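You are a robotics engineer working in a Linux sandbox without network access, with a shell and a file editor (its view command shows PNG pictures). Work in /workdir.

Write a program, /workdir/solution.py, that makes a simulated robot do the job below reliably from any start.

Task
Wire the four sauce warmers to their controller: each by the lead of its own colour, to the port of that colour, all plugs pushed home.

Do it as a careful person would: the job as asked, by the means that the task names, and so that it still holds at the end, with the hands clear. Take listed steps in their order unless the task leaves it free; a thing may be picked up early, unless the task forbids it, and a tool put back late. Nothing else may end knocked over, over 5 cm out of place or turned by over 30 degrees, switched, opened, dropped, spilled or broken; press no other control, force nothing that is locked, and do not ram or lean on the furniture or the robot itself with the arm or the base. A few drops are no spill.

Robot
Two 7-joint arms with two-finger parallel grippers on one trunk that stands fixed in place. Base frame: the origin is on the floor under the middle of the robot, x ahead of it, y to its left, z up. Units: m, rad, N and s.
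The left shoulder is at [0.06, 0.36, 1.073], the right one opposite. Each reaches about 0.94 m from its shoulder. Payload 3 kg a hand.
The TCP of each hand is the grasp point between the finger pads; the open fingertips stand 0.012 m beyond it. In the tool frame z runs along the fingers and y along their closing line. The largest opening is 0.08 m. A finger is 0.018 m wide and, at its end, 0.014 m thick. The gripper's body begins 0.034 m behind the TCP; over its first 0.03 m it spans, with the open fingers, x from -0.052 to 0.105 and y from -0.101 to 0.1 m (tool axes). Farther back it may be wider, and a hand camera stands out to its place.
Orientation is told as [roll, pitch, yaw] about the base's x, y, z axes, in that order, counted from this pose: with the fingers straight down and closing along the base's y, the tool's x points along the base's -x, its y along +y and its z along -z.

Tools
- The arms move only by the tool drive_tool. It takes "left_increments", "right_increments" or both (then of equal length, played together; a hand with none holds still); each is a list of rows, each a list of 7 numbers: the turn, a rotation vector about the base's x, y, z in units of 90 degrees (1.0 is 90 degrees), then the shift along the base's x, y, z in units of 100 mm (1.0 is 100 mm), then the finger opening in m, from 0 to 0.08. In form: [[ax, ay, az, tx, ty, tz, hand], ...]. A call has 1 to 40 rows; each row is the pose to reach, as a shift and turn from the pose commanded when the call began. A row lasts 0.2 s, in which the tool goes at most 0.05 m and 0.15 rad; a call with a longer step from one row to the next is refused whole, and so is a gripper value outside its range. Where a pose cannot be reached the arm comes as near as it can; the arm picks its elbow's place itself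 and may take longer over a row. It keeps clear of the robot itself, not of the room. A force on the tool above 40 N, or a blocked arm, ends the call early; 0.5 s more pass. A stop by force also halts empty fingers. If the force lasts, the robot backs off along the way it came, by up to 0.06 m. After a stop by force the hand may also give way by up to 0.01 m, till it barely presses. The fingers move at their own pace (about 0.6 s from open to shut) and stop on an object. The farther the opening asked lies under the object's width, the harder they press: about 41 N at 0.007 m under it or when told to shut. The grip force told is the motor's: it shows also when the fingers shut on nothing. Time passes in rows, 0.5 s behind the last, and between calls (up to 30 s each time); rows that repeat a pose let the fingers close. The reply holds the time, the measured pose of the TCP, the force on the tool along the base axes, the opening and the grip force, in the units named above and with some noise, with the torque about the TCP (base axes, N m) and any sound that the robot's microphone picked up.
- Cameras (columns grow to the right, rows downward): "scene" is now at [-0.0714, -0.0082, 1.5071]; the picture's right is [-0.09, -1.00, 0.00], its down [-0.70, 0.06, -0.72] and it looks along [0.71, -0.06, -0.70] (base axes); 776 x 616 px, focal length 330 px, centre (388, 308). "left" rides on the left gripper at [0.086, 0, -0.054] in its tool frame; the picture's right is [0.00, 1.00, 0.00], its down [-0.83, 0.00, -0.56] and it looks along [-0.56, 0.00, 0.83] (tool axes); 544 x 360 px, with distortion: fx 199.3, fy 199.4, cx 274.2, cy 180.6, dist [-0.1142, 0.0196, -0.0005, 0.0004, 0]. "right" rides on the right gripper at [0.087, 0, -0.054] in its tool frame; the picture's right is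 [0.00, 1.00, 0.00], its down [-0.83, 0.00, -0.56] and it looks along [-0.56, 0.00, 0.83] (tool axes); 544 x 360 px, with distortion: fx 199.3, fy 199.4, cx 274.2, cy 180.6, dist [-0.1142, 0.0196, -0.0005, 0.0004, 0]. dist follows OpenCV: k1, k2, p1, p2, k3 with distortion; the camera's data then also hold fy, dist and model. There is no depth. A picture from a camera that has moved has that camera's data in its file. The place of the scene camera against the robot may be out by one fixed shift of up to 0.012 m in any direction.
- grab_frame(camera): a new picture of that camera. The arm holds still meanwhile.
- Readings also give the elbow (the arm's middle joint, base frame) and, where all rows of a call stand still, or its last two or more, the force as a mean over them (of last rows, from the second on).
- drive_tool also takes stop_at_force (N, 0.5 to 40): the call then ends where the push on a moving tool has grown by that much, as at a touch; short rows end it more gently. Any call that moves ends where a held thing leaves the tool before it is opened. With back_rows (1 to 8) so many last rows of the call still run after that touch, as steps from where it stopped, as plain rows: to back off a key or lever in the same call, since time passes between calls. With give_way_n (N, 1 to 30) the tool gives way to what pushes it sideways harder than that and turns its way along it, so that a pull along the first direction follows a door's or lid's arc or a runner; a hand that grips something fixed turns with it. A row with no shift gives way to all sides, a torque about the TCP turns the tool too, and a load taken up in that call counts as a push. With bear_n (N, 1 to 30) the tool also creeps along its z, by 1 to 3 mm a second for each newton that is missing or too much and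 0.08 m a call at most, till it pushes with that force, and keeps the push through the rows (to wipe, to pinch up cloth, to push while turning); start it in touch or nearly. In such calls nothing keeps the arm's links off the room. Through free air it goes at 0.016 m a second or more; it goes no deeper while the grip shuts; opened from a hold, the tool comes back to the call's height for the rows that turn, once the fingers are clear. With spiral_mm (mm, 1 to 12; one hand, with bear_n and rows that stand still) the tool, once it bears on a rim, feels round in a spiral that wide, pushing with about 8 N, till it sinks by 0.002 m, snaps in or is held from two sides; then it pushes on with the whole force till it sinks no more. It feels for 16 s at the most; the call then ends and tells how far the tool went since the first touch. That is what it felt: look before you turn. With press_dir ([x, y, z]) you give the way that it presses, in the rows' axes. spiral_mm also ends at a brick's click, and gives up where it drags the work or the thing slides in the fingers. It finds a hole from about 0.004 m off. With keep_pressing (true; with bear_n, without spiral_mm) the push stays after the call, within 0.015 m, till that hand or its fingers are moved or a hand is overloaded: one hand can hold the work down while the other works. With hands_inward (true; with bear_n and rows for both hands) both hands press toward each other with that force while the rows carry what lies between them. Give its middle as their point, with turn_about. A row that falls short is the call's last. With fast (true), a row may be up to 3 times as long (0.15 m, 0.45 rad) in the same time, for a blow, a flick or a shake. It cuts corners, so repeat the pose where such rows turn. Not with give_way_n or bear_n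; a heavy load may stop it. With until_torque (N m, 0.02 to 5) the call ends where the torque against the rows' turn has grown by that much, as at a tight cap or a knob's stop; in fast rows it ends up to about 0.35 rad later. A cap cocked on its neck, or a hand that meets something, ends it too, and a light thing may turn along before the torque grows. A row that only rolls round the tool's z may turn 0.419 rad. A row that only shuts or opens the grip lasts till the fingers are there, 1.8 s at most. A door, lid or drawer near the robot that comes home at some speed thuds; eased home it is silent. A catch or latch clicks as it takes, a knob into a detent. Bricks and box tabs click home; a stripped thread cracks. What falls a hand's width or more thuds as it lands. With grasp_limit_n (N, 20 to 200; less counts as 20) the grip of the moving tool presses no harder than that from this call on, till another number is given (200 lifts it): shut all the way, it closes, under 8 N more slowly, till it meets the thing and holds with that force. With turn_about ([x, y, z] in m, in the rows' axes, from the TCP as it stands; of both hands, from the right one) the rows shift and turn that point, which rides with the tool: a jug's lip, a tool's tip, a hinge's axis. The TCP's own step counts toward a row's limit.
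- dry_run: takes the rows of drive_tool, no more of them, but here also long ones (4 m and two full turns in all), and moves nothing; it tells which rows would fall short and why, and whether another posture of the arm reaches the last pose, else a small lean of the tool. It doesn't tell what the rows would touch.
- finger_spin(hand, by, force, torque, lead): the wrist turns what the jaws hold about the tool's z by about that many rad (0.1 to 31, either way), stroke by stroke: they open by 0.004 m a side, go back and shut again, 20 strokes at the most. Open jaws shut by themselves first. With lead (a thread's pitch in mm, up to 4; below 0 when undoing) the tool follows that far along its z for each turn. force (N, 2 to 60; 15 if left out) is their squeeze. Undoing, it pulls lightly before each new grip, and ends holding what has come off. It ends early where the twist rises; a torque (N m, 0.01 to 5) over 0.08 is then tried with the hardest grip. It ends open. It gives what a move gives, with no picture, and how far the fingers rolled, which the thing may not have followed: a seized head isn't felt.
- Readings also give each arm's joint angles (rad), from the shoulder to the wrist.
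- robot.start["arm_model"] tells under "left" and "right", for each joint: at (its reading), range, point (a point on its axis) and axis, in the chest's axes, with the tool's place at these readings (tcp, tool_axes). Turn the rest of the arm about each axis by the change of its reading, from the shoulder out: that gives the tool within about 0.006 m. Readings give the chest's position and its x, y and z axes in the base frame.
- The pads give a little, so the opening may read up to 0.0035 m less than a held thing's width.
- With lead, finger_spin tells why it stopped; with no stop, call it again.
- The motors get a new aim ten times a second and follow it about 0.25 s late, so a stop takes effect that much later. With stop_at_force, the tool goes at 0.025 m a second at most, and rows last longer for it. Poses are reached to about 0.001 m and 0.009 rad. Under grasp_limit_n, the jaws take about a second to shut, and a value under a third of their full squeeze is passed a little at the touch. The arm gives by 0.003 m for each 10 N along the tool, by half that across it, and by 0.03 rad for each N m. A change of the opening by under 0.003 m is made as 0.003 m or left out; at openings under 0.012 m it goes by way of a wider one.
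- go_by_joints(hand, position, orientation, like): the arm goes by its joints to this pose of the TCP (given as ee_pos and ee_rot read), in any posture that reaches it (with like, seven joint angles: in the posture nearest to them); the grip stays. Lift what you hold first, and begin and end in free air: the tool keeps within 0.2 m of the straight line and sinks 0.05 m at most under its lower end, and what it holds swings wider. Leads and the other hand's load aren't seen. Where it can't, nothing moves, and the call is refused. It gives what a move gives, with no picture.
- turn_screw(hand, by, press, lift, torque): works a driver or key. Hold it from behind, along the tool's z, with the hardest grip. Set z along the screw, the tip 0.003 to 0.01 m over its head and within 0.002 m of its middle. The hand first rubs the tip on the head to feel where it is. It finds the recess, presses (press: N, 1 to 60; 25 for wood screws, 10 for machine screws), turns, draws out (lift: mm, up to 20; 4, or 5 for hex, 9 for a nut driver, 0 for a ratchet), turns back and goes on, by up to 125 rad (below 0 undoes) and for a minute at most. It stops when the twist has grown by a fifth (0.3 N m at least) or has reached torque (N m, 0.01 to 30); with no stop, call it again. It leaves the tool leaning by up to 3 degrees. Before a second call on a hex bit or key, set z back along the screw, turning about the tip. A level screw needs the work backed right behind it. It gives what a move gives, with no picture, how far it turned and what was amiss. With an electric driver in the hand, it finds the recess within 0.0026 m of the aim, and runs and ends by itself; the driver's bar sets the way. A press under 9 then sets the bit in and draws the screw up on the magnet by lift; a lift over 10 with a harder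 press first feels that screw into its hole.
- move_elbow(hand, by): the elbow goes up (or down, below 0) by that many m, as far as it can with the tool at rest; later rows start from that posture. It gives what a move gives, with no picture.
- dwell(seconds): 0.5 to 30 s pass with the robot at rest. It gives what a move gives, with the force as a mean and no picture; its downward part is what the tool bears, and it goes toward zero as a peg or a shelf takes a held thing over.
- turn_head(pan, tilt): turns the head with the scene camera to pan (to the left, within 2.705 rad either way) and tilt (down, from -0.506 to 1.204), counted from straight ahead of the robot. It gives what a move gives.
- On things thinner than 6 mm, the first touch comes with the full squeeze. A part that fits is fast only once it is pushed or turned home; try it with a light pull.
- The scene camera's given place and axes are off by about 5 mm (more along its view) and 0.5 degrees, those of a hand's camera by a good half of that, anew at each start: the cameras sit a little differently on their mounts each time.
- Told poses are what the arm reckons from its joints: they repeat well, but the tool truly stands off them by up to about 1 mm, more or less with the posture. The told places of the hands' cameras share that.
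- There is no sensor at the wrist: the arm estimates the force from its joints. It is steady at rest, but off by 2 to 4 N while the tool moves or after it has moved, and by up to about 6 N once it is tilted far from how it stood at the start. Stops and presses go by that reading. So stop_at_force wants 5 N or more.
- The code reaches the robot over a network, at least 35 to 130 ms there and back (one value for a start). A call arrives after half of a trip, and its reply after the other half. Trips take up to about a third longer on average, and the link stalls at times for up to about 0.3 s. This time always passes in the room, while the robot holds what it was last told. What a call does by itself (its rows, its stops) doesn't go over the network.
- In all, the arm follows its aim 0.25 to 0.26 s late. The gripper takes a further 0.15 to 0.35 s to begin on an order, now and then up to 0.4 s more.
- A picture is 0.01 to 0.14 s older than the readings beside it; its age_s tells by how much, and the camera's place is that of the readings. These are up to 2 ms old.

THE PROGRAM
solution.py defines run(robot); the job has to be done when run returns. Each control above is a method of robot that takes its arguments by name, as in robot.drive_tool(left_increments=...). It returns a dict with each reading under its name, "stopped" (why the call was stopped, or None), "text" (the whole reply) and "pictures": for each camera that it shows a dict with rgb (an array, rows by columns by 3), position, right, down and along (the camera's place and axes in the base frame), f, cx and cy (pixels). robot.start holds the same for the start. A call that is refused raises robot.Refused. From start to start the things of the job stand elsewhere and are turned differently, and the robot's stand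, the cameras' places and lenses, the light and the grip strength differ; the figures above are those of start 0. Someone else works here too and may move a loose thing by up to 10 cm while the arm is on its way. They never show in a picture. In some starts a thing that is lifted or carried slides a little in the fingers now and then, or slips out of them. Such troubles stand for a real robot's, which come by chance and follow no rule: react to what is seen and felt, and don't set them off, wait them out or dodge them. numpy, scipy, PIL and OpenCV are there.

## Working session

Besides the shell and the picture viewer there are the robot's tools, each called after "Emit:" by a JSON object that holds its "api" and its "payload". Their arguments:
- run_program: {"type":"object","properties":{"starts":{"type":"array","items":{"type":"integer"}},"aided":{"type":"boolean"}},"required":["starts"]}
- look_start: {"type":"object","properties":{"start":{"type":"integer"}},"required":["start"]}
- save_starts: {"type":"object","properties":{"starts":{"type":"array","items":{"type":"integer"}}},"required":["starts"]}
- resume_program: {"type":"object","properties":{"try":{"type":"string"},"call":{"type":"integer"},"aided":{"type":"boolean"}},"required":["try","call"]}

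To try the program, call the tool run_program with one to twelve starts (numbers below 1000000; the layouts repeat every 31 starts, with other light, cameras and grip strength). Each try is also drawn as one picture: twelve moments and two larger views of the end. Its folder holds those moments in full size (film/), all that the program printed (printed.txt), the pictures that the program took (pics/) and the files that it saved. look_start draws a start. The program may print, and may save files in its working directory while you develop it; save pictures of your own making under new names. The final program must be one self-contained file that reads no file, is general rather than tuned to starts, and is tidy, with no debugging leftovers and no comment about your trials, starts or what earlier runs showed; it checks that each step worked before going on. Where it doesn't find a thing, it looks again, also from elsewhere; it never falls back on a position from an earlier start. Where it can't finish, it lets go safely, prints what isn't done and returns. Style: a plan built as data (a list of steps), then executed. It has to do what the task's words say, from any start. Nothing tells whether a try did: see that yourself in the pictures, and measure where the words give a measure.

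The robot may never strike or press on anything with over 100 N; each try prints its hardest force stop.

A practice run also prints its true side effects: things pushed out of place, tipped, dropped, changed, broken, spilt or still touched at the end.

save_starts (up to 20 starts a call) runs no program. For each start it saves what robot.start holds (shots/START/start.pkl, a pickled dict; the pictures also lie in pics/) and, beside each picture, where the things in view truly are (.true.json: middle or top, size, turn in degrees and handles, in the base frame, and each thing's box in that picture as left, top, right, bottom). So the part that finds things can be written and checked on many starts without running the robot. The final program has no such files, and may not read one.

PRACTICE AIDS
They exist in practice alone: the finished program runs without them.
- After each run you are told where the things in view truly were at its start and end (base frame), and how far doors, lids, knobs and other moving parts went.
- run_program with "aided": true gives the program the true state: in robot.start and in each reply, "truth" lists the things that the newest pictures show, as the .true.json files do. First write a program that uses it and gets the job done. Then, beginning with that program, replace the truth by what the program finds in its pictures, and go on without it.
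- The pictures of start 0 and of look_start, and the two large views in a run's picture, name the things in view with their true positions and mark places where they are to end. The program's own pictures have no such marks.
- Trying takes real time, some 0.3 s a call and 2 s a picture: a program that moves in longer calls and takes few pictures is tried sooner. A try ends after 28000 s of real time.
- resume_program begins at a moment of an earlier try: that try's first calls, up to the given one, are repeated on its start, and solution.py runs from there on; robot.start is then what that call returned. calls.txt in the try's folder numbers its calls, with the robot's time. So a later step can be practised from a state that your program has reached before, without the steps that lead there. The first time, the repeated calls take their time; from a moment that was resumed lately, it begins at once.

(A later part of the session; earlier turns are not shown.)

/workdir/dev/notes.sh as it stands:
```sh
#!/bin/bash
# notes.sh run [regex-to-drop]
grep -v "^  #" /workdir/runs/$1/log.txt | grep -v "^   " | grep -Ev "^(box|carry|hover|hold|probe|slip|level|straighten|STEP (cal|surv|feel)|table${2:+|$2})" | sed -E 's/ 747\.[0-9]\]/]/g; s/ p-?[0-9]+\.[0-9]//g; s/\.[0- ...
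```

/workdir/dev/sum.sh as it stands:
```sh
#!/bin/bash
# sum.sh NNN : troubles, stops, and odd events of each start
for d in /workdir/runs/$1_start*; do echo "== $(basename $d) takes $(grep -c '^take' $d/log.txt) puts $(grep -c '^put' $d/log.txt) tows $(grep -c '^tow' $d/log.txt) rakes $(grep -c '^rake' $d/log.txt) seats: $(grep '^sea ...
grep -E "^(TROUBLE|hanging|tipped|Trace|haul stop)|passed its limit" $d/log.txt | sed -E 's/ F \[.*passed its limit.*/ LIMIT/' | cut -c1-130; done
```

Emit:
{"api": "run_program", "payload": {"starts": [70,62,80,81,82,83,84,85,86,87,88,89], "aided": true}}

```text
start 70: the program ran to its end; ended at 1191 s after 542 calls; force stops 0; side effects: none; picture: runs/051_start70/film.png
truly, at the start (base frame, m): red lead middle [0.551, -0.364, 0.742]; red plug middle [0.53, -0.215, 0.746], turned -75.0 degrees; red plug middle [0.574, -0.215, 0.746], turned 4.0 degrees; yellow lead middle [0.545, 0.156, 0.742]; yellow plug middle [0.543, 0.004, 0.746], turned 48.0 degrees; yellow plug middle [0.586, 0.012, 0.746], turned 100.0 degrees; green lead middle [0.625, -0.258, 0.742]; green plug middle [0.569, -0.115, 0.746], turned 107.0 degrees; green plug middle [0.613, -0.113, 0.746], turned 74.0 degrees; blue lead middle [0.626, 0.128, 0.742]; blue plug middle [0.653, -0.018, 0.746], turned -52.0 degrees; blue plug middle [0.696, -0.008, 0.746], turned 106.0 degrees; curry warmer middle [0.815, 0.08, 0.808], turned -96.0 degrees; gravy warmer middle [0.829, 0.243, 0.808], turned -81.0 degrees; pesto warmer middle [0.767, -0.302, 0.808], turned -92.0 degrees
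truly, at the end (base frame, m): red lead middle [0.652, 0.095, 0.776]; red plug middle [0.751, 0.229, 0.773], turned -177.0 degrees; red plug middle [0.727, -0.087, 0.774], turned 118.0 degrees; yellow lead middle [0.588, 0.031, 0.749]; yellow plug middle [0.726, -0.043, 0.774], turned -175.0 degrees; yellow plug middle [0.736, 0.088, 0.774], turned 159.0 degrees; green lead middle [0.565, -0.238, 0.752]; green plug middle [0.729, -0.175, 0.774], turned -2.0 degrees; green plug middle [0.688, -0.3, 0.774], turned -62.0 degrees; blue lead middle [0.676, -0.293, 0.76]; blue plug middle [0.867, -0.393, 0.774], turned -87.0 degrees; blue plug middle [0.728, -0.131, 0.774], turned 112.0 degrees; pesto warmer middle [0.767, -0.303, 0.808], turned -92.0 degrees
All eight plugs are home.

start 62: the program ran to its end; ended at 1185 s after 531 calls; force stops 1, the hardest at 42 N; side effects: none; picture: runs/051_start62/film.png
truly, at the start (base frame, m): red lead middle [0.651, -0.385, 0.742]; red plug middle [0.612, -0.239, 0.746], turned -68.0 degrees; red plug middle [0.656, -0.234, 0.746], turned 11.0 degrees; yellow lead middle [0.64, 0.295, 0.742]; yellow plug middle [0.623, 0.145, 0.747], turned -90.0 degrees; yellow plug middle [0.665, 0.146, 0.746], turned 74.0 degrees; green lead middle [0.717, -0.239, 0.742]; green plug middle [0.628, -0.117, 0.746], turned -128.0 degrees; green plug middle [0.667, -0.097, 0.746], turned 28.0 degrees; blue lead middle [0.611, 0.151, 0.742]; blue plug middle [0.668, 0.011, 0.746], turned 163.0 degrees; blue plug middle [0.706, 0.033, 0.746], turned 130.0 degrees
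truly, at the end (base frame, m): red lead middle [0.721, 0.117, 0.777]; red plug middle [0.773, 0.286, 0.773], turned -169.0 degrees; red plug middle [0.761, -0.036, 0.774], turned 171.0 degrees; yellow lead middle [0.623, 0.082, 0.751]; yellow plug middle [0.753, 0.008, 0.774], turned -151.0 degrees; yellow plug middle [0.781, 0.141, 0.774], turned -94.0 degrees; green lead middle [0.674, -0.226, 0.752]; green plug middle [0.777, -0.123, 0.774], turned -1.0 degrees; green plug middle [0.84, -0.235, 0.774], turned 24.0 degrees; blue lead middle [0.707, -0.243, 0.756]; blue plug middle [0.886, -0.362, 0.774], turned -112.0 degrees; blue plug middle [0.769, -0.079, 0.774], turned -158.0 degrees
All eight plugs are home.

start 80: the program ran to its end; ended at 1295 s after 576 calls; force stops 0; side effects: none; picture: runs/051_start80/film.png
truly, at the start (base frame, m): red lead middle [0.642, -0.141, 0.742]; red plug middle [0.59, -0.013, 0.746], turned 143.0 degrees; red plug middle [0.626, 0.012, 0.746], turned 98.0 degrees; yellow lead middle [0.488, 0.203, 0.727]; yellow plug middle [0.541, 0.064, 0.746], turned -113.0 degrees; yellow plug middle [0.579, 0.086, 0.746], turned -103.0 degrees; green lead middle [0.7, -0.304, 0.742]; green plug middle [0.676, -0.155, 0.746], turned -154.0 degrees; green plug middle [0.72, -0.154, 0.746], turned 1.0 degrees; blue lead middle [0.656, 0.272, 0.742]; blue plug middle [0.627, 0.124, 0.746], turned -171.0 degrees; blue plug middle [0.671, 0.122, 0.746], turned -32.0 degrees; gravy warmer middle [0.887, 0.327, 0.808], turned -92.0 degrees; curry warmer middle [0.862, 0.18, 0.808], turned -91.0 degrees; pesto warmer middle [0.813, -0.184, 0.808], turned -91.0 degrees; cream warmer middle [0.817, -0.34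, 0.808], turned -103.0 degrees
truly, at the end (base frame, m): red lead middle [0.694, 0.182, 0.762]; red plug middle [0.808, 0.329, 0.774], turned -4.0 degrees; red plug middle [0.73, 0.015, 0.774], turned -118.0 degrees; yellow lead middle [0.613, 0.136, 0.75]; yellow plug middle [0.727, 0.059, 0.774], turned -145.0 degrees; yellow plug middle [0.783, 0.182, 0.774], turned -158.0 degrees; green lead middle [0.596, -0.138, 0.753]; green plug middle [0.734, -0.184, 0.774], turned 62.0 degrees; green plug middle [0.736, -0.073, 0.774], turned 1.0 degrees; blue lead middle [0.607, -0.172, 0.754]; blue plug middle [0.74, -0.322, 0.774], turned 167.0 degrees; blue plug middle [0.733, -0.029, 0.773], turned -135.0 degrees; cream warmer middle [0.817, -0.34, 0.808], turned -103.0 degrees
All eight plugs are home.

start 81: the program ran to its end; ended at 617 s after 289 calls; force stops 0; side effects: none; picture: runs/051_start81/film.png
truly, at the start (base frame, m): red lead middle [0.571, -0.348, 0.742]; red plug middle [0.545, -0.199, 0.746], turned -73.0 degrees; red plug middle [0.589, -0.198, 0.746], turned 6.0 degrees; yellow lead middle [0.609, 0.226, 0.743]; yellow plug middle [0.558, 0.084, 0.746], turned 155.0 degrees; yellow plug middle [0.6, 0.076, 0.746], turned 106.0 degrees; green lead middle [0.693, -0.332, 0.742]; green plug middle [0.639, -0.191, 0.746], turned -143.0 degrees; green plug middle [0.682, -0.182, 0.746], turned 13.0 degrees; blue lead middle [0.67, 0.249, 0.743]; blue plug middle [0.67, 0.101, 0.746], turned -19.0 degrees; blue plug middle [0.712, 0.102, 0.746], turned 28.0 degrees; curry warmer middle [0.839, 0.138, 0.808], turned -95.0 degrees; gravy warmer middle [0.832, 0.281, 0.808], turned -84.0 degrees; pesto warmer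 middle [0.866, -0.247, 0.808], turned -93.0 degrees
truly, at the end (base frame, m): red lead middle [0.659, -0.521, 0.743]; red plug middle [0.678, -0.682, 0.749], turned 85.0 degrees; red plug middle [0.577, -0.649, 0.746], turned 96.0 degrees; yellow lead middle [0.652, 0.424, 0.743]; yellow plug middle [0.677, 0.58, 0.749], turned 96.0 degrees; yellow plug middle [0.588, 0.562, 0.746], turned 158.0 degrees; green lead middle [0.632, -0.195, 0.751]; green plug middle [0.764, -0.114, 0.773], turned -3.0 degrees; blue lead middle [0.559, -0.017, 0.688]; blue plug middle [0.503, 0.001, 0.467], turned -107.0 degrees; blue plug middle [0.766, -0.07, 0.774], turned -92.0 degrees; gravy warmer middle [0.832, 0.281, 0.808], turned -84.0 degrees
abort troubles

start 82: the program ran to its end; ended at 1246 s after 566 calls; force stops 0; side effects: none; picture: runs/051_start82/film.png
truly, at the start (base frame, m): red lead middle [0.63, -0.097, 0.742]; red plug middle [0.606, 0.03, 0.746], turned 167.0 degrees; red plug middle [0.643, 0.054, 0.746], turned 92.0 degrees; yellow lead middle [0.609, 0.279, 0.742]; yellow plug middle [0.554, 0.152, 0.746], turned 34.0 degrees; yellow plug middle [0.591, 0.126, 0.746], turned 55.0 degrees; green lead middle [0.673, -0.266, 0.742]; green plug middle [0.653, -0.124, 0.746], turned 162.0 degrees; green plug middle [0.696, -0.114, 0.746], turned 88.0 degrees; blue lead middle [0.672, 0.377, 0.742]; blue plug middle [0.657, 0.227, 0.746], turned -170.0 degrees; blue plug middle [0.701, 0.229, 0.746], turned -26.0 degrees; gravy warmer middle [0.833, 0.402, 0.808], turned -67.0 degrees; curry warmer middle [0.867, 0.229, 0.808], turned -85.0 degrees; cream warmer middle [0.808, -0.294, 0.808], turned -98.0 degrees
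truly, at the end (base frame, m): red lead middle [0.631, 0.224, 0.751]; red plug middle [0.759, 0.371, 0.775], turned -150.0 degrees; red plug middle [0.75, 0.07, 0.774], turned 13.0 degrees; yellow lead middle [0.688, 0.205, 0.761]; yellow plug middle [0.75, 0.114, 0.775], turned -45.0 degrees; yellow plug middle [0.788, 0.222, 0.775], turned -176.0 degrees; green lead middle [0.622, -0.082, 0.751]; green plug middle [0.748, -0.018, 0.774], turned -11.0 degrees; green plug middle [0.786, -0.128, 0.774], turned -93.0 degrees; blue lead middle [0.614, -0.119, 0.755]; blue plug middle [0.73, -0.283, 0.774], turned 158.0 degrees; blue plug middle [0.749, 0.026, 0.774], turned -149.0 degrees; cream warmer middle [0.808, -0.294, 0.808], turned -98.0 degrees; gravy warmer middle [0.833, 0.402, 0.808], turned -67.0 degrees
All eight plugs are home.

start 83: the program ran to its end; ended at 1269 s after 552 calls; force stops 0; side effects: none; picture: runs/051_start83/film.png
truly, at the start (base frame, m): red lead middle [0.638, -0.122, 0.742]; red plug middle [0.67, 0.0, 0.746], turned 175.0 degrees; red plug middle [0.714, 0.008, 0.746], turned 71.0 degrees; yellow lead middle [0.667, 0.307, 0.742]; yellow plug middle [0.658, 0.156, 0.747], turned -88.0 degrees; yellow plug middle [0.7, 0.159, 0.746], turned 175.0 degrees; green lead middle [0.66, -0.139, 0.744]; green plug middle [0.589, -0.011, 0.746], turned 99.0 degrees; green plug middle [0.627, 0.011, 0.746], turned 150.0 degrees; blue lead middle [0.617, 0.215, 0.742]; blue plug middle [0.67, 0.074, 0.746], turned 166.0 degrees; blue plug middle [0.708, 0.095, 0.746], turned 143.0 degrees; pesto warmer middle [0.804, -0.183, 0.808], turned -87.0 degrees; cream warmer middle [0.838, -0.327, 0.808],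 turned -91.0 degrees; curry warmer middle [0.835, 0.184, 0.808], turned -88.0 degrees; gravy warmer middle [0.825, 0.335, 0.808], turned -92.0 degrees
truly, at the end (base frame, m): red lead middle [0.679, 0.214, 0.764]; red plug middle [0.746, 0.337, 0.774], turned 167.0 degrees; red plug middle [0.767, 0.025, 0.774], turned 29.0 degrees; yellow lead middle [0.618, 0.12, 0.751]; yellow plug middle [0.77, 0.068, 0.774], turned -154.0 degrees; yellow plug middle [0.755, 0.181, 0.774], turned -125.0 degrees; green lead middle [0.601, -0.1, 0.753]; green plug middle [0.761, -0.063, 0.774], turned 28.0 degrees; green plug middle [0.725, -0.187, 0.774], turned 13.0 degrees; blue lead middle [0.635, -0.167, 0.755]; blue plug middle [0.759, -0.326, 0.774], turned -155.0 degrees; blue plug middle [0.764, -0.02, 0.774], turned -123.0 degrees; gravy warmer middle [0.825, 0.335, 0.808], turned -92.0 degrees; cream warmer middle [0.838, -0.327, 0.808], turned -91.0 degrees
All eight plugs are home.

start 84: the program ran to its end; ended at 1636 s after 769 calls; force stops 3, the hardest at 40 N; side effects: none; picture: runs/051_start84/film.png
truly, at the start (base frame, m): red lead middle [0.619, -0.156, 0.742]; red plug middle [0.602, -0.007, 0.746], turned -77.0 degrees; red plug middle [0.646, -0.008, 0.746], turned 2.0 degrees; yellow lead middle [0.63, 0.284, 0.744]; yellow plug middle [0.55, 0.158, 0.746], turned 7.0 degrees; yellow plug middle [0.588, 0.137, 0.746], turned -8.0 degrees; green lead middle [0.691, -0.294, 0.742]; green plug middle [0.659, -0.146, 0.746], turned -152.0 degrees; green plug middle [0.703, -0.143, 0.746], turned 3.0 degrees; blue lead middle [0.653, 0.269, 0.744]; blue plug middle [0.666, 0.116, 0.746], turned -82.0 degrees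; blue plug middle [0.705, 0.13, 0.746], turned 54.0 degrees; pesto warmer middle [0.806, -0.192, 0.808], turned -95.0 degrees; gravy warmer middle [0.782, 0.328, 0.808], turned -85.0 degrees; curry warmer middle [0.812, 0.176, 0.808], turned -83.0 degrees; warmer controller middle [0.799, -0.007, 0.771], turned -92.0 degrees
truly, at the end (base frame, m): red lead middle [0.643, 0.19, 0.768]; red plug middle [0.703, 0.322, 0.773], turned -178.0 degrees; red plug middle [0.726, 0.018, 0.774], turned 22.0 degrees; yellow lead middle [0.586, 0.122, 0.749]; yellow plug middle [0.727, 0.062, 0.774], turned -154.0 degrees; yellow plug middle [0.733, 0.165, 0.774], turned -122.0 degrees; green lead middle [0.579, -0.136, 0.751]; green plug middle [0.722, -0.07, 0.774], turned 13.0 degrees; green plug middle [0.727, -0.185, 0.774], turned -20.0 degrees; blue lead middle [0.643, -0.194, 0.756]; blue plug middle [0.806, -0.333, 0.774], turned -96.0 degrees; blue plug middle [0.724, -0.026, 0.774], turned 157.0 degrees; gravy warmer middle [0.783, 0.328, 0.808], turned -86.0 degrees
All eight plugs are home.

start 85: the program ran to its end; ended at 1277 s after 581 calls; force stops 0; side effects: none; picture: runs/051_start85/film.png
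truly, at the start (base frame, m): red lead middle [0.568, -0.162, 0.743]; red plug middle [0.552, -0.009, 0.746], turned 82.0 degrees; red plug middle [0.593, -0.018, 0.746], turned 61.0 degrees; yellow lead middle [0.617, 0.323, 0.742]; yellow plug middle [0.55, 0.187, 0.746], turned 158.0 degrees; yellow plug middle [0.592, 0.174, 0.746], turned 74.0 degrees; green lead middle [0.625, -0.173, 0.743]; green plug middle [0.635, -0.027, 0.746], turned -171.0 degrees; green plug middle [0.677, -0.028, 0.746], turned 154.0 degrees; blue lead middle [0.555, 0.207, 0.744]; blue plug middle [0.587, 0.061, 0.746], turned -66.0 degrees; blue plug middle [0.628, 0.079, 0.746], turned -66.0 degrees; curry warmer middle [0.77, 0.185, 0.808], turned -86.0 degrees; gravy warmer middle [0.791, 0.345, 0.808], turned -68.0 degrees; pesto warmer middle [0.812, -0.178, 0.808], turned -84.0 degrees; cream warmer middle [0.8, -0.327, 0.808], turned -83.0 degrees
truly, at the end (base frame, m): red lead middle [0.584, 0.16, 0.751]; red plug middle [0.717, 0.315, 0.775], turned -89.0 degrees; red plug middle [0.705, 0.024, 0.774], turned -47.0 degrees; yellow lead middle [0.66, 0.164, 0.755]; yellow plug middle [0.705, 0.068, 0.774], turned -65.0 degrees; yellow plug middle [0.69, 0.179, 0.775], turned -173.0 degrees; green lead middle [0.585, -0.149, 0.756]; green plug middle [0.706, -0.064, 0.774], turned -131.0 degrees; green plug middle [0.733, -0.186, 0.774], turned 164.0 degrees; blue lead middle [0.588, -0.183, 0.755]; blue plug middle [0.722, -0.337, 0.774], turned 171.0 degrees; blue plug middle [0.705, -0.02, 0.774], turned -163.0 degrees; gravy warmer middle [0.791, 0.345, 0.808], turned -68.0 degrees; cream warmer middle [0.8, -0.327, 0.808], turned -83.0 degrees; curry warmer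 middle [0.769, 0.185, 0.808], turned -86.0 degrees
All eight plugs are home.

start 86: the program ran to its end; ended at 1273 s after 579 calls; force stops 0; side effects: none; picture: runs/051_start86/film.png
truly, at the start (base frame, m): red lead middle [0.58, -0.253, 0.743]; red plug middle [0.574, -0.102, 0.747], turned -98.0 degrees; red plug middle [0.622, -0.107, 0.746], turned 25.0 degrees; yellow lead middle [0.611, 0.379, 0.742]; yellow plug middle [0.617, 0.228, 0.746], turned -169.0 degrees; yellow plug middle [0.66, 0.236, 0.746], turned -24.0 degrees; green lead middle [0.59, -0.067, 0.742]; green plug middle [0.638, 0.076, 0.746], turned -55.0 degrees; green plug middle [0.677, 0.056, 0.746], turned 14.0 degrees; blue lead middle [0.713, 0.299, 0.742]; blue plug middle [0.66, 0.158, 0.746], turned 180.0 degrees; blue plug middle [0.704, 0.149, 0.746], turned -41.0 degrees; pesto warmer middle [0.85, -0.126, 0.808], turned -83.0 degrees; curry warmer middle [0.86, 0.24, 0.808], turned -90.0 degrees; gravy warmer middle [0.84, 0.382, 0.808], turned -85.0 degrees
truly, at the end (base frame, m): red lead middle [0.689, 0.224, 0.77]; red plug middle [0.761, 0.375, 0.774], turned -85.0 degrees; red plug middle [0.756, 0.074, 0.774], turned -48.0 degrees; yellow lead middle [0.712, 0.214, 0.756]; yellow plug middle [0.752, 0.118, 0.774], turned -70.0 degrees; yellow plug middle [0.78, 0.24, 0.775], turned 165.0 degrees; green lead middle [0.624, -0.093, 0.752]; green plug middle [0.766, -0.014, 0.774], turned 25.0 degrees; green plug middle [0.771, -0.135, 0.774], turned -41.0 degrees; blue lead middle [0.688, -0.137, 0.756]; blue plug middle [0.861, -0.263, 0.774], turned -98.0 degrees; blue plug middle [0.761, 0.03, 0.774], turned 172.0 degrees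; gravy warmer middle [0.84, 0.382, 0.808], turned -85.0 degrees
All eight plugs are home.

start 87: the program ran to its end; ended at 1284 s after 583 calls; force stops 0; side effects: none; picture: runs/051_start87/film.png
truly, at the start (base frame, m): red lead middle [0.595, -0.104, 0.742]; red plug middle [0.551, 0.024, 0.746], turned 166.0 degrees; red plug middle [0.588, 0.049, 0.746], turned 100.0 degrees; yellow lead middle [0.535, 0.306, 0.742]; yellow plug middle [0.539, 0.155, 0.746], turned -170.0 degrees; yellow plug middle [0.582, 0.163, 0.746], turned -26.0 degrees; green lead middle [0.646, -0.186, 0.742]; green plug middle [0.645, -0.036, 0.746], turned -164.0 degrees; green plug middle [0.689, -0.042, 0.746], turned -8.0 degrees; blue lead middle [0.698, 0.2, 0.742]; blue plug middle [0.669, 0.052, 0.746], turned -171.0 degrees; blue plug middle [0.713, 0.05, 0.746], turned -32.0 degrees; pesto warmer middle [0.807, -0.138, 0.808], turned -94.0 degrees; cream warmer middle [0.814, -0.294, 0.808], turned -103.0 degrees; curry warmer middle [0.829, 0.232, 0.808], turned -92.0 degrees; warmer controller middle [0.808, 0.045, 0.771], turned -95.0 degrees
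truly, at the end (base frame, m): red lead middle [0.712, 0.218, 0.77]; red plug middle [0.88, 0.353, 0.774], turned 124.0 degrees; red plug middle [0.736, 0.074, 0.774], turned -109.0 degrees; yellow lead middle [0.6, 0.185, 0.75]; yellow plug middle [0.74, 0.118, 0.774], turned 163.0 degrees; yellow plug middle [0.75, 0.234, 0.774], turned 167.0 degrees; green lead middle [0.582, -0.075, 0.752]; green plug middle [0.728, -0.014, 0.774], turned 32.0 degrees; green plug middle [0.728, -0.132, 0.773], turned 45.0 degrees; blue lead middle [0.608, -0.114, 0.756]; blue plug middle [0.737, -0.277, 0.774], turned 103.0 degrees; blue plug middle [0.732, 0.03, 0.774], turned -110.0 degrees; cream warmer middle [0.814, -0.294, 0.808], turned -103.0 degrees
All eight plugs are home.

start 88: the program ran to its end; ended at 1369 s after 617 calls; force stops 0; side effects: none; picture: runs/051_start88/film.png
truly, at the start (base frame, m): red lead middle [0.54, -0.151, 0.742]; red plug middle [0.567, -0.003, 0.746], turned -22.0 degrees; red plug middle [0.609, -0.017, 0.746], turned -14.0 degrees; yellow lead middle [0.565, 0.214, 0.742]; yellow plug middle [0.534, 0.066, 0.746], turned 177.0 degrees; yellow plug middle [0.578, 0.063, 0.746], turned -38.0 degrees; green lead middle [0.591, -0.235, 0.742]; green plug middle [0.622, -0.087, 0.746], turned -176.0 degrees; green plug middle [0.663, -0.102, 0.746], turned -20.0 degrees; blue lead middle [0.657, 0.275, 0.742]; blue plug middle [0.638, 0.125, 0.746], turned -167.0 degrees; blue plug middle [0.682, 0.126, 0.746], turned -28.0 degrees; pesto warmer middle [0.762, -0.19, 0.808], turned -94.0 degrees; curry warmer middle [0.789, 0.19, 0.808], turned -97.0 degrees; cream warmer middle [0.92, -0.315, 0.808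], turned -95.0 degrees; warmer controller middle [0.773, 0.007, 0.771], turned -87.0 degrees
truly, at the end (base frame, m): red lead middle [0.663, 0.186, 0.767]; red plug middle [0.808, 0.322, 0.773], turned -73.0 degrees; red plug middle [0.698, 0.024, 0.774], turned -29.0 degrees; yellow lead middle [0.558, 0.147, 0.751]; yellow plug middle [0.695, 0.068, 0.774], turned -133.0 degrees; yellow plug middle [0.71, 0.199, 0.774], turned 14.0 degrees; green lead middle [0.548, -0.122, 0.75]; green plug middle [0.703, -0.064, 0.774], turned 55.0 degrees; green plug middle [0.683, -0.185, 0.774], turned 72.0 degrees; blue lead middle [0.651, -0.189, 0.757]; blue plug middle [0.84, -0.306, 0.773], turned -103.0 degrees; blue plug middle [0.7, -0.02, 0.774], turned 106.0 degrees; pesto warmer middle [0.762, -0.19, 0.808], turned -94.0 degrees
All eight plugs are home.

start 89: the program ran to its end; ended at 1269 s after 572 calls; force stops 0; side effects: none; picture: runs/051_start89/film.png
truly, at the start (base frame, m): red lead middle [0.583, -0.184, 0.742]; red plug middle [0.562, -0.035, 0.746], turned -75.0 degrees; red plug middle [0.606, -0.035, 0.746], turned 4.0 degrees; yellow lead middle [0.632, 0.336, 0.742]; yellow plug middle [0.614, 0.186, 0.746], turned -178.0 degrees; yellow plug middle [0.658, 0.187, 0.746], turned -33.0 degrees; green lead middle [0.661, -0.237, 0.742]; green plug middle [0.637, -0.088, 0.746], turned -155.0 degrees; green plug middle [0.681, -0.087, 0.746], turned 1.0 degrees; blue lead middle [0.514, 0.166, 0.74]; blue plug middle [0.584, 0.032, 0.746], turned -138.0 degrees; blue plug middle [0.62, 0.058, 0.746], turned -149.0 degrees; pesto warmer middle [0.786, -0.179, 0.808], turned -89.0 degrees; curry warmer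 middle [0.77, 0.19, 0.808], turned -94.0 degrees; gravy warmer middle [0.854, 0.341, 0.808], turned -81.0 degrees; cream warmer middle [0.829, -0.318, 0.808], turned -87.0 degrees
truly, at the end (base frame, m): red lead middle [0.65, 0.188, 0.771]; red plug middle [0.775, 0.327, 0.773], turned 110.0 degrees; red plug middle [0.699, 0.016, 0.774], turned 144.0 degrees; yellow lead middle [0.55, 0.132, 0.749]; yellow plug middle [0.697, 0.06, 0.774], turned -149.0 degrees; yellow plug middle [0.691, 0.195, 0.774], turned 143.0 degrees; green lead middle [0.56, -0.142, 0.751]; green plug middle [0.705, -0.072, 0.774], turned 4.0 degrees; green plug middle [0.706, -0.18, 0.774], turned 46.0 degrees; blue lead middle [0.599, -0.189, 0.754]; blue plug middle [0.749, -0.322, 0.773], turned -179.0 degrees; blue plug middle [0.702, -0.028, 0.774], turned -172.0 degrees; cream warmer middle [0.829, -0.318, 0.808], turned -87.0 degrees; curry warmer middle [0.77, 0.19, 0.808], turned -94.0 degrees
All eight plugs are home.
```

```bash
cd /workdir/dev; mkdir -p v8; cp p*.py v8/; ./sum.sh 051 | cut -c1-150; grep -h "^passing" ../runs/051_*/log.txt | cut -c1-24 | sort | uniq -c; ./notes.sh 051_start81 | awk '/STEP wire green/,0' | cut -c1-130 | head -40
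```

```text
== 051_start62 takes 12 puts 4 tows 0 rakes 0 seats: 1.1 1.1 1.0 1.4 2.2 1.6 1.1 2.3 
  #354 [791.2 10s] l13 [0.7781, 0.1406, 0.7836] [0.14, -0.288, -0.047] LIMIT
== 051_start70 takes 12 puts 4 tows 0 rakes 0 seats: 1.3 0.8 0.9 1.2 1.4 1.1 0.8 1.6 
== 051_start80 takes 14 puts 6 tows 0 rakes 0 seats: 0.9 0.5 1.8 1.2 1.9 1.8 1.3 1.7 
== 051_start81 takes 5 puts 2 tows 0 rakes 0 seats: 0.8 2.2 0.9 
hanging blue[504.   -1.  469.1] y0 p0.0 @267 p59
TROUBLE the right arm was stopped: stopped in row 6 (right hand): the arm was blocked; the commanded pose is now the measured one 
TROUBLE the right arm fell short @279 p59
TROUBLE the right arm fell short @280 p59
TROUBLE the right arm fell short @281 p59
TROUBLE the right arm fell short @282 p59
TROUBLE the right arm fell short @283 p59
TROUBLE the right arm fell short @284 p59
TROUBLE the right arm fell short @285 p59
TROUBLE the right arm fell short @286 p59
TROUBLE the right arm fell short @287 p59
TROUBLE the right arm fell short @289 p59
== 051_start82 takes 13 puts 5 tows 0 rakes 0 seats: 1.4 0.8 0.8 0.8 1.1 0.6 1.4 0.1 
== 051_start83 takes 13 puts 5 tows 0 rakes 0 seats: 1.2 0.8 1.3 1.0 1.8 1.5 1.5 0.8 
== 051_start84 takes 23 puts 8 tows 2 rakes 0 seats: 1.3 0.9 0.8 0.9 2.5 1.5 1.3 2.2 
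  #388 [859.2 2s] l2 [0.5793, 0.0982, 0.7701] [0.369, -0.281, 0.263] LIMIT
TROUBLE the fingers didn't shut on the yellow plug @389 p71
  #434 [941.2 2s] l2 [0.5978, 0.0834, 0.7704] [0.363, -0.284, 0.319] LIMIT
TROUBLE the fingers didn't shut on the yellow plug @435 p79
TROUBLE the fingers didn't shut on the yellow plug @456 p83
  #475 [1007.7 2s] l2 [0.5947, 0.0835, 0.7707] [0.363, -0.286, 0.253] LIMIT
TROUBLE the fingers didn't shut on the yellow plug @476 p87
TROUBLE the fingers didn't shut on the yellow plug @497 p91
== 051_start85 takes 14 puts 6 tows 0 rakes 0 seats: 1.2 0.6 1.1 0.6 2.0 0.9 1.3 0.7 
== 051_start86 takes 14 puts 5 tows 0 rakes 0 seats: 1.0 0.5 1.0 0.5 1.4 1.7 1.5 1.5 
TROUBLE the left arm fell short @426 p74
TROUBLE the left arm fell short @429 p75
TROUBLE the left arm fell short @432 p76
TROUBLE the left arm fell short @435 p77
TROUBLE the left arm fell short @438 p78
== 051_start87 takes 14 puts 4 tows 0 rakes 0 seats: 1.4 1.5 0.9 0.7 2.7 1.5 1.6 1.6 
TROUBLE the fingers didn't shut on the red plug @482 p88
TROUBLE the fingers didn't shut on the red plug @503 p92
== 051_start88 takes 15 puts 6 tows 0 rakes 1 seats: 1.7 1.0 1.3 1.6 2.8 1.6 1.8 2.3 
== 051_start89 takes 15 puts 4 tows 1 rakes 1 seats: 1.0 0.5 1.3 1.3 1.8 1.2 0.9 2.2 
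TROUBLE the fingers didn't shut on the green plug @115 p24
TROUBLE there is no room behind the green plug @123 p27
      1 passing 0.0025 0.0000 @4
      1 passing 0.0027 0.0000 @4
      1 passing 0.0030 0.0000 @3
      2 passing 0.0030 0.0000 @4
      1 passing 0.0030 0.0000 @6
      1 passing 0.0031 0.0000 @3
      2 passing 0.0031 0.0000 @4
      1 passing 0.0032 0.0000 @4
      1 passing 0.0034 0.0000 @4
STEP wire green @113 p26
fetch the green warmer green[681 -181 746] y103 green[638 -190 746] y103 | way @116 p27
take green[681 -181 746] y103 0.5634 right G(a-5 u0.00 t0.30 r0.00 c1 e0) @117 p27
seat the green warmer 0.0008 True @148 p31
fetch the green port green[638 -191 746] y103 | way @156 p34
take green[638 -191 746] y103 0.5169 right G(a0 u0.00 t0.30 r0.00 c1 e0) @157 p34
seat the green port 0.0022 True @191 p38
STEP wire blue @191 p38
fetch the blue port blue[676 153 746] y328 | way @211 p47
take blue[676 153 746] y328 0.2278 right G(a0 u0.00 t0.30 r0.12 c1 e0) @213 p47
seat the blue port 0.0009 True @243 p51
hanging blue[504. -1. 469] y0 @267 p59
reach right P[390. -54. 840.] y63 t0.30 r0.00 P[390. -54. 519.] y63 t1.20 r0.00 P[477. -54. 469.] y63 t1.20 r0.00 P[504. -1. 469.]
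TROUBLE the right arm was stopped: stopped in row 6 (right hand): the arm was blocked; the commanded pose is now the measured one 
TROUBLE the right arm fell short @279 p59
TROUBLE the right arm fell short @280 p59
TROUBLE the right arm fell short @281 p59
TROUBLE the right arm fell short @282 p59
TROUBLE the right arm fell short @283 p59
TROUBLE the right arm fell short @284 p59
TROUBLE the right arm fell short @285 p59
TROUBLE the right arm fell short @286 p59
TROUBLE the right arm fell short @287 p59
TROUBLE the right arm fell short @289 p59
```

```bash
cd /workdir/dev; awk '/^hanging/,0' ../runs/051_start81/log.txt | cut -c1-420 | head -24; python3 seq.py 051_start81:0:60:9
```

```text
hanging blue[504.   -1.  469.1] y0 p0.0 @267 p59
      err [ 1.  -2.   2.1]
  #268 [583.2 2s] r6 [0.3306, -0.0992, 0.9099] [-0.002, 0.0, 0.0] F [-1.5, 1.8, 0.4] op 0.0799   
  #269 [586.5 3s] r10 [0.4699, -0.4188, 1.0102] [-0.005, 0.002, -0.005] F [-1.5, 1.9, 0.0] op 0.0799   
  #270 dry [('right hand would fall short', 'row 5, 6 (row 5: joint 5 at its end (1 is at the shoulder); short by 0.162 m and 0.471 rad; another posture of the arm reaches the last pose)')] 0.5s
  #271 dry [] 0.2s
reach right P[390. -54. 840.] y63 t0.30 r0.00 P[390. -54. 519.] y63 t1.20 r0.00 P[477. -54. 469.] y63 t1.20 r0.00 P[504.  -1. 469.] y63 t1.20 r0.00 @271 p59
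  #272 [590.0 3s] r10 [0.3905, -0.056, 0.9099] [0.003, -0.299, 1.099] F [-0.9, 2.2, 1.3] op 0.0599   
  #273 [592.2 2s] r4 [0.3898, -0.0538, 0.8404] [0.003, -0.299, 1.099] F [-1.9, 2.9, 1.1] op 0.0599   
  #274 [596.8 4s] r17 [0.3901, -0.0537, 0.5192] [-0.007, -1.208, 1.103] F [-3.7, 2.4, 1.7] op 0.0599   
  #275 [598.8 2s] r6 [0.4678, -0.0528, 0.4729] [-0.005, -1.202, 1.108] F [-3.8, 2.1, 0.4] op 0.0599  stopped in row 6 (right hand): the arm was blocked; the commanded pose is now the measured one ['the right forearm leant on something, up to 52 N', 'stops so far: 1', 'stopped in row 6 (right hand): the arm was blocked; the commanded pose is now the measured one']
  #276 [600.5 2s] r5 [0.3901, -0.0547, 0.5191] [-0.007, -1.202, 1.108] F [-2.8, 2.4, 0.5] op 0.0599   ['stops so far: 1']
  #277 [605.4 4s] r17 [0.3893, -0.0547, 0.8386] [0.0, -0.3, 1.094] F [-1.7, 1.4, 1.0] op 0.0599   ['stops so far: 1']
  #278 [607.5 2s] r3 [0.3895, -0.055, 0.8393] [-0.002, -0.089, 1.105] F [-1.1, 1.9, 0.7] op 0.0599   ['right hand out of reach, approached as far as the arm can: row 3 (row 3: joint 5, 6 at its end (1 is at the shoulder); short by 0.002 m and 0.087 rad)', 'stops so far: 1']
TROUBLE the right arm was stopped: stopped in row 6 (right hand): the arm was blocked; the commanded pose is now the measured one @278 p59
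  #279 [608.3 1s] r3 [0.389, -0.0562, 0.8442] [-0.002, -0.089, 1.103] F [-0.6, 3.3, 0.7] op 0.0599   ['right hand out of reach, approached as far as the arm can: row 1 (row 1: joint 5, 6 at its end (1 is at the shoulder); short by 0.019 m and 0.0 rad)', 'stops so far: 1']
TROUBLE the right arm fell short @279 p59
  #280 [609.1 1s] r3 [0.3874, -0.057, 0.8534] [-0.009, -0.106, 1.105] F [-0.9, 2.6, 1.2] op 0.0599   ['right hand out of reach, approached as far as the arm can: row 1 (row 1: joint 5, 6 at its end (1 is at the shoulder); short by 0.013 m and 0.017 rad)', 'stops so far: 1']
TROUBLE the right arm fell short @280 p59
  #281 [609.9 1s] r3 [0.3863, -0.0576, 0.8615] [-0.012, -0.119, 1.105] F [-0.8, 1.5, 1.1] op 0.0599   ['right hand out of reach, approached as far as the arm can: row 1 (row 1: joint 5, 6 at its end (1 is at the shoulder); short by 0.011 m and 0.017 rad)', 'stops so far: 1']
TROUBLE the right arm fell short @281 p59
  #282 [610.6 1s] r2 [0.3866, -0.0582, 0.8666] [-0.012, -0.119, 1.105] F [-1.9, 2.3, 1.1] op 0.0599   ['right hand out of reach, approached as far as the arm can: row 1 (row 1: joint 5, 6 at its end (1 is at the shoulder); short by 0.019 m and 0.0 rad)', 'stops so far: 1']
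TROUBLE the right arm fell short @282 p59
  #283 [611.5 1s] r2 [0.3845, -0.0592, 0.8754] [-0.019, -0.138, 1.099] F [-1.7, 2.0, 0.2] op 0.0599   ['right hand out of reach, approached as far as the arm can: row 1 (row 1: joint 5, 6 at its end (1 is at the shoulder); short by 0.013 m and 0.017 rad)', 'stops so far: 1']
```

View /workdir/dev/a.png

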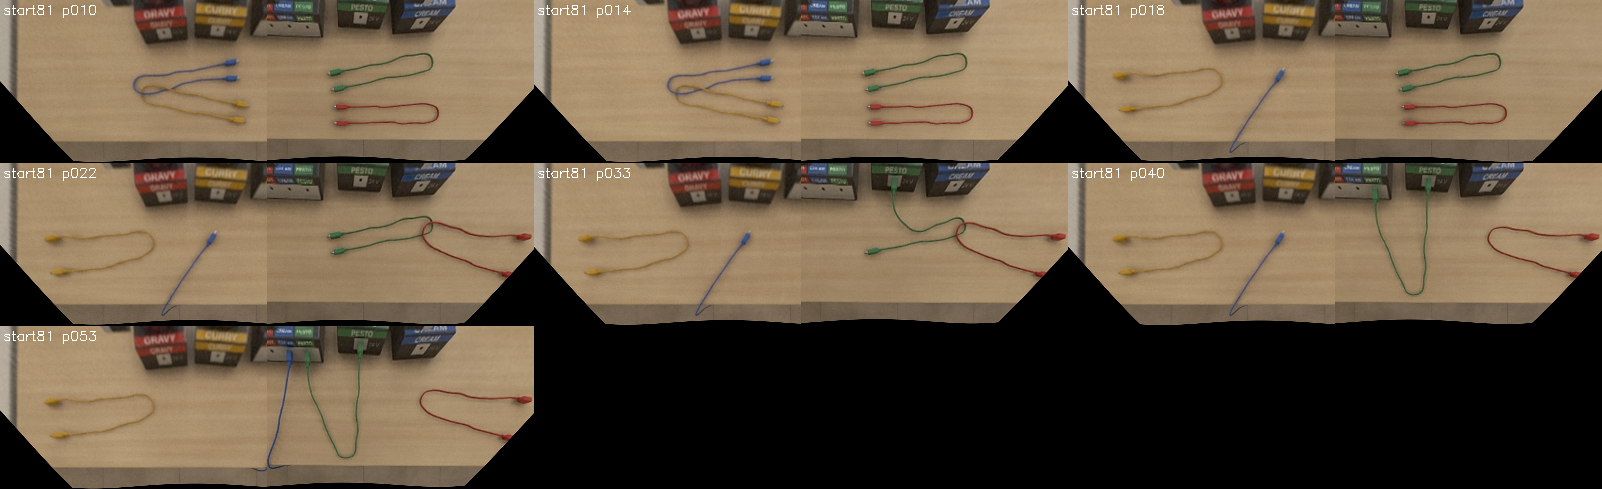

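View /workdir/runs/051_start81/film.png

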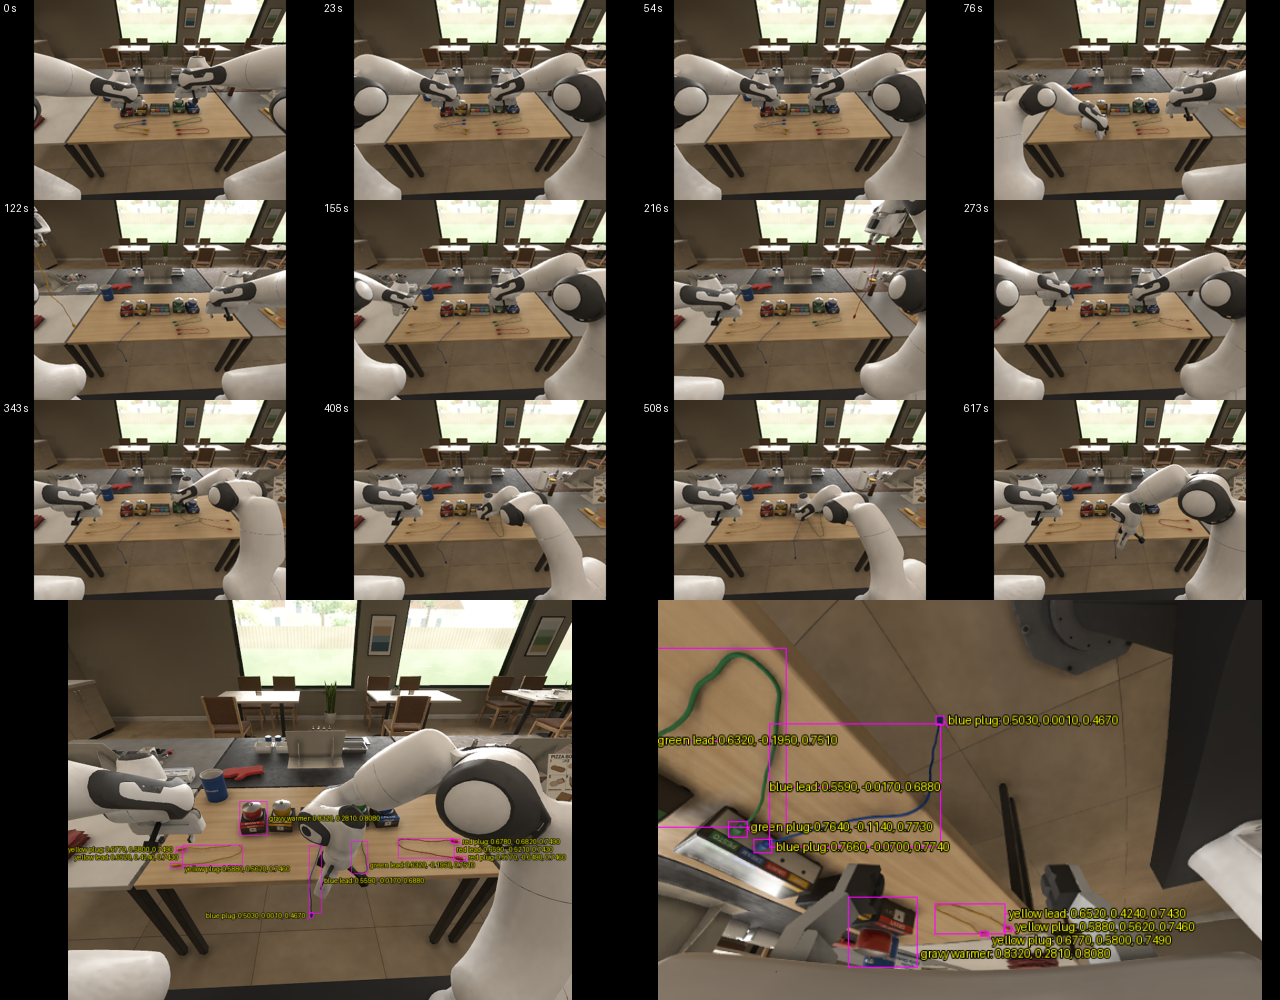

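```bash
cd /workdir; for f in runs/0[2-5]*/log.txt; do grep -H "^hanging [a-z]*\[" $f | sed 's/runs.//; s/.log.txt//' | cut -c1-70; grep -A1 "^hanging [a-z]*\[" $f >/dev/null; grep -H "^caught\|forearm\|upper arm" $f | sed 's/runs.//; s/.log.txt//' | sed -E 's/#.*(the (left|right) (fore|upper)[^]]*N).*/\1/' | cut -c1-100; done
```

```text
027_start9:hanging blue[552. 150. 495.] y0 p0.0 @46 p20
027_start9:hanging blue[552. 150. 495.] y0 p0.0 @71 p28
027_start9:hanging blue[552. 150. 495.] y0 p0.0 @98 p36
027_start9:hanging blue[552. 150. 495.] y0 p0.0 @123 p44
027_start9:hanging blue[552. 150. 495.] y0 p0.0 @149 p52
027_start9:hanging blue[552. 150. 495.] y0 p0.0 @175 p60
027_start9:hanging blue[552. 150. 495.] y0 p0.0 @201 p68
029_start9:hanging blue[552. 151. 494.] y0 p0.0 @46 p20
029_start9:  the left forearm leant on something, up to 6 N
029_start9:  the left forearm leant on something, up to 11 N
029_start9:caught 0.0130 @54 p20
029_start9:  the left forearm leant on something, up to 5 N
030_start24:hanging yellow[544. 307. 437.] y0 p0.0 @46 p20
030_start24:caught 0.0166 @54 p20
032_start22:hanging yellow[486. 220. 445.] y0 p0.0 @47 p20
032_start22:caught 0.0171 @56 p20
033_start16:hanging yellow[484.  118.  632.5] y0 p0.0 @495 p94
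033_start16:hanging yellow[479.  110.  634.5] y0 p0.0 @528 p103
051_start81:hanging blue[504.   -1.  469.1] y0 p0.0 @267 p59
051_start81:  the right forearm leant on something, up to 52 N
```

```bash
cd /workdir/dev; for s in 62 70 81 84 85 86; do grep -E "^(hoisted|take)" ../runs/051_start$s/log.txt | head -4 | cut -c1-62 | tr '\n' '|'; echo; done; python3 seq.py 051_start84:0:100:12
```

```text
take yellow[622.1 146.6 746.8] y270 p-0.1 0.5957 left G(a0 u0.|hoisted P[ 563.  349. 1439.] y-90 t0.30 r-0.00 [-0.6  1.3 -2.2|take red[ 611.8 -237.7  746.8] y95 p-0.1 0.2368 right G(a0 u0.|hoisted P[ 532. -422. 1440.] y97 t0.30 r-0.00 [ 0.   0.4 -1.5]|
take yellow[543.7   4.2 747.2] y273 p-0.1 0.2095 left G(a0 u0.|hoisted P[ 570.  217. 1441.] y-87 t0.30 r0.00 [-0.1 -0.8 -1. ]|take red[ 530.4 -215.1  747.2] y89 p-0.1 0.1545 right G(a0 u0.|hoisted P[ 548. -408. 1441.] y90 t0.31 r-0.00 [ 1.6 -0.3  0.3]|
take yellow[557.   83.2 746.6] y259 p0.0 0.4485 left G(a0 u0.0|hoisted P[ 549.  292. 1440.] y-102 t0.30 r0.00 [-0.9 -0.6 -0.4|take red[ 545.1 -199.5  746.6] y92 p-0.1 0.4666 right G(a0 u0.|hoisted P[ 550. -395. 1440.] y90 t0.30 r0.00 [0.4 2.9 0.9] @87|
take yellow[550.4 156.6 746.7] y251 p0.1 0.2056 left G(a0 u0.0|hoisted P[ 527.  358. 1441.] y-109 t0.31 r0.00 [-1.   0.2 -1.1|take red[602.   -6.9 746.7] y89 p-0.1 0.2351 right G(a0 u0.00 |hoisted P[ 566. -220. 1441.] y89 t0.30 r0.00 [1.2 1.  1.3] @86|
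take yellow[550.4 185.8 746.9] y252 p0.1 0.3058 left G(a0 u0.0|hoisted P[ 527.  382. 1440.] y-108 t0.31 r0.00 [0.4 0.8 2.2] @|take red[551.1  -9.5 746.9] y89 p-0.1 0.1648 right G(a0 u0.00 |hoisted P[ 566. -222. 1440.] y88 t0.30 r0.00 [-1.4  0.   0.9] |
take yellow[616.4 227.1 747.4] y280 p-0.0 0.3975 left G(a0 u0.|hoisted P[ 561.  415. 1440.] y-80 t0.30 r-0.00 [ 0.7 -0.7 -0.9|take red[ 574.7 -101.5  747.4] y83 p-0.1 0.8920 right G(a0 u0.|hoisted P[ 578. -310. 1441.] y82 t0.30 r-0.00 [-1.1 -0.1 -0.3]|
```

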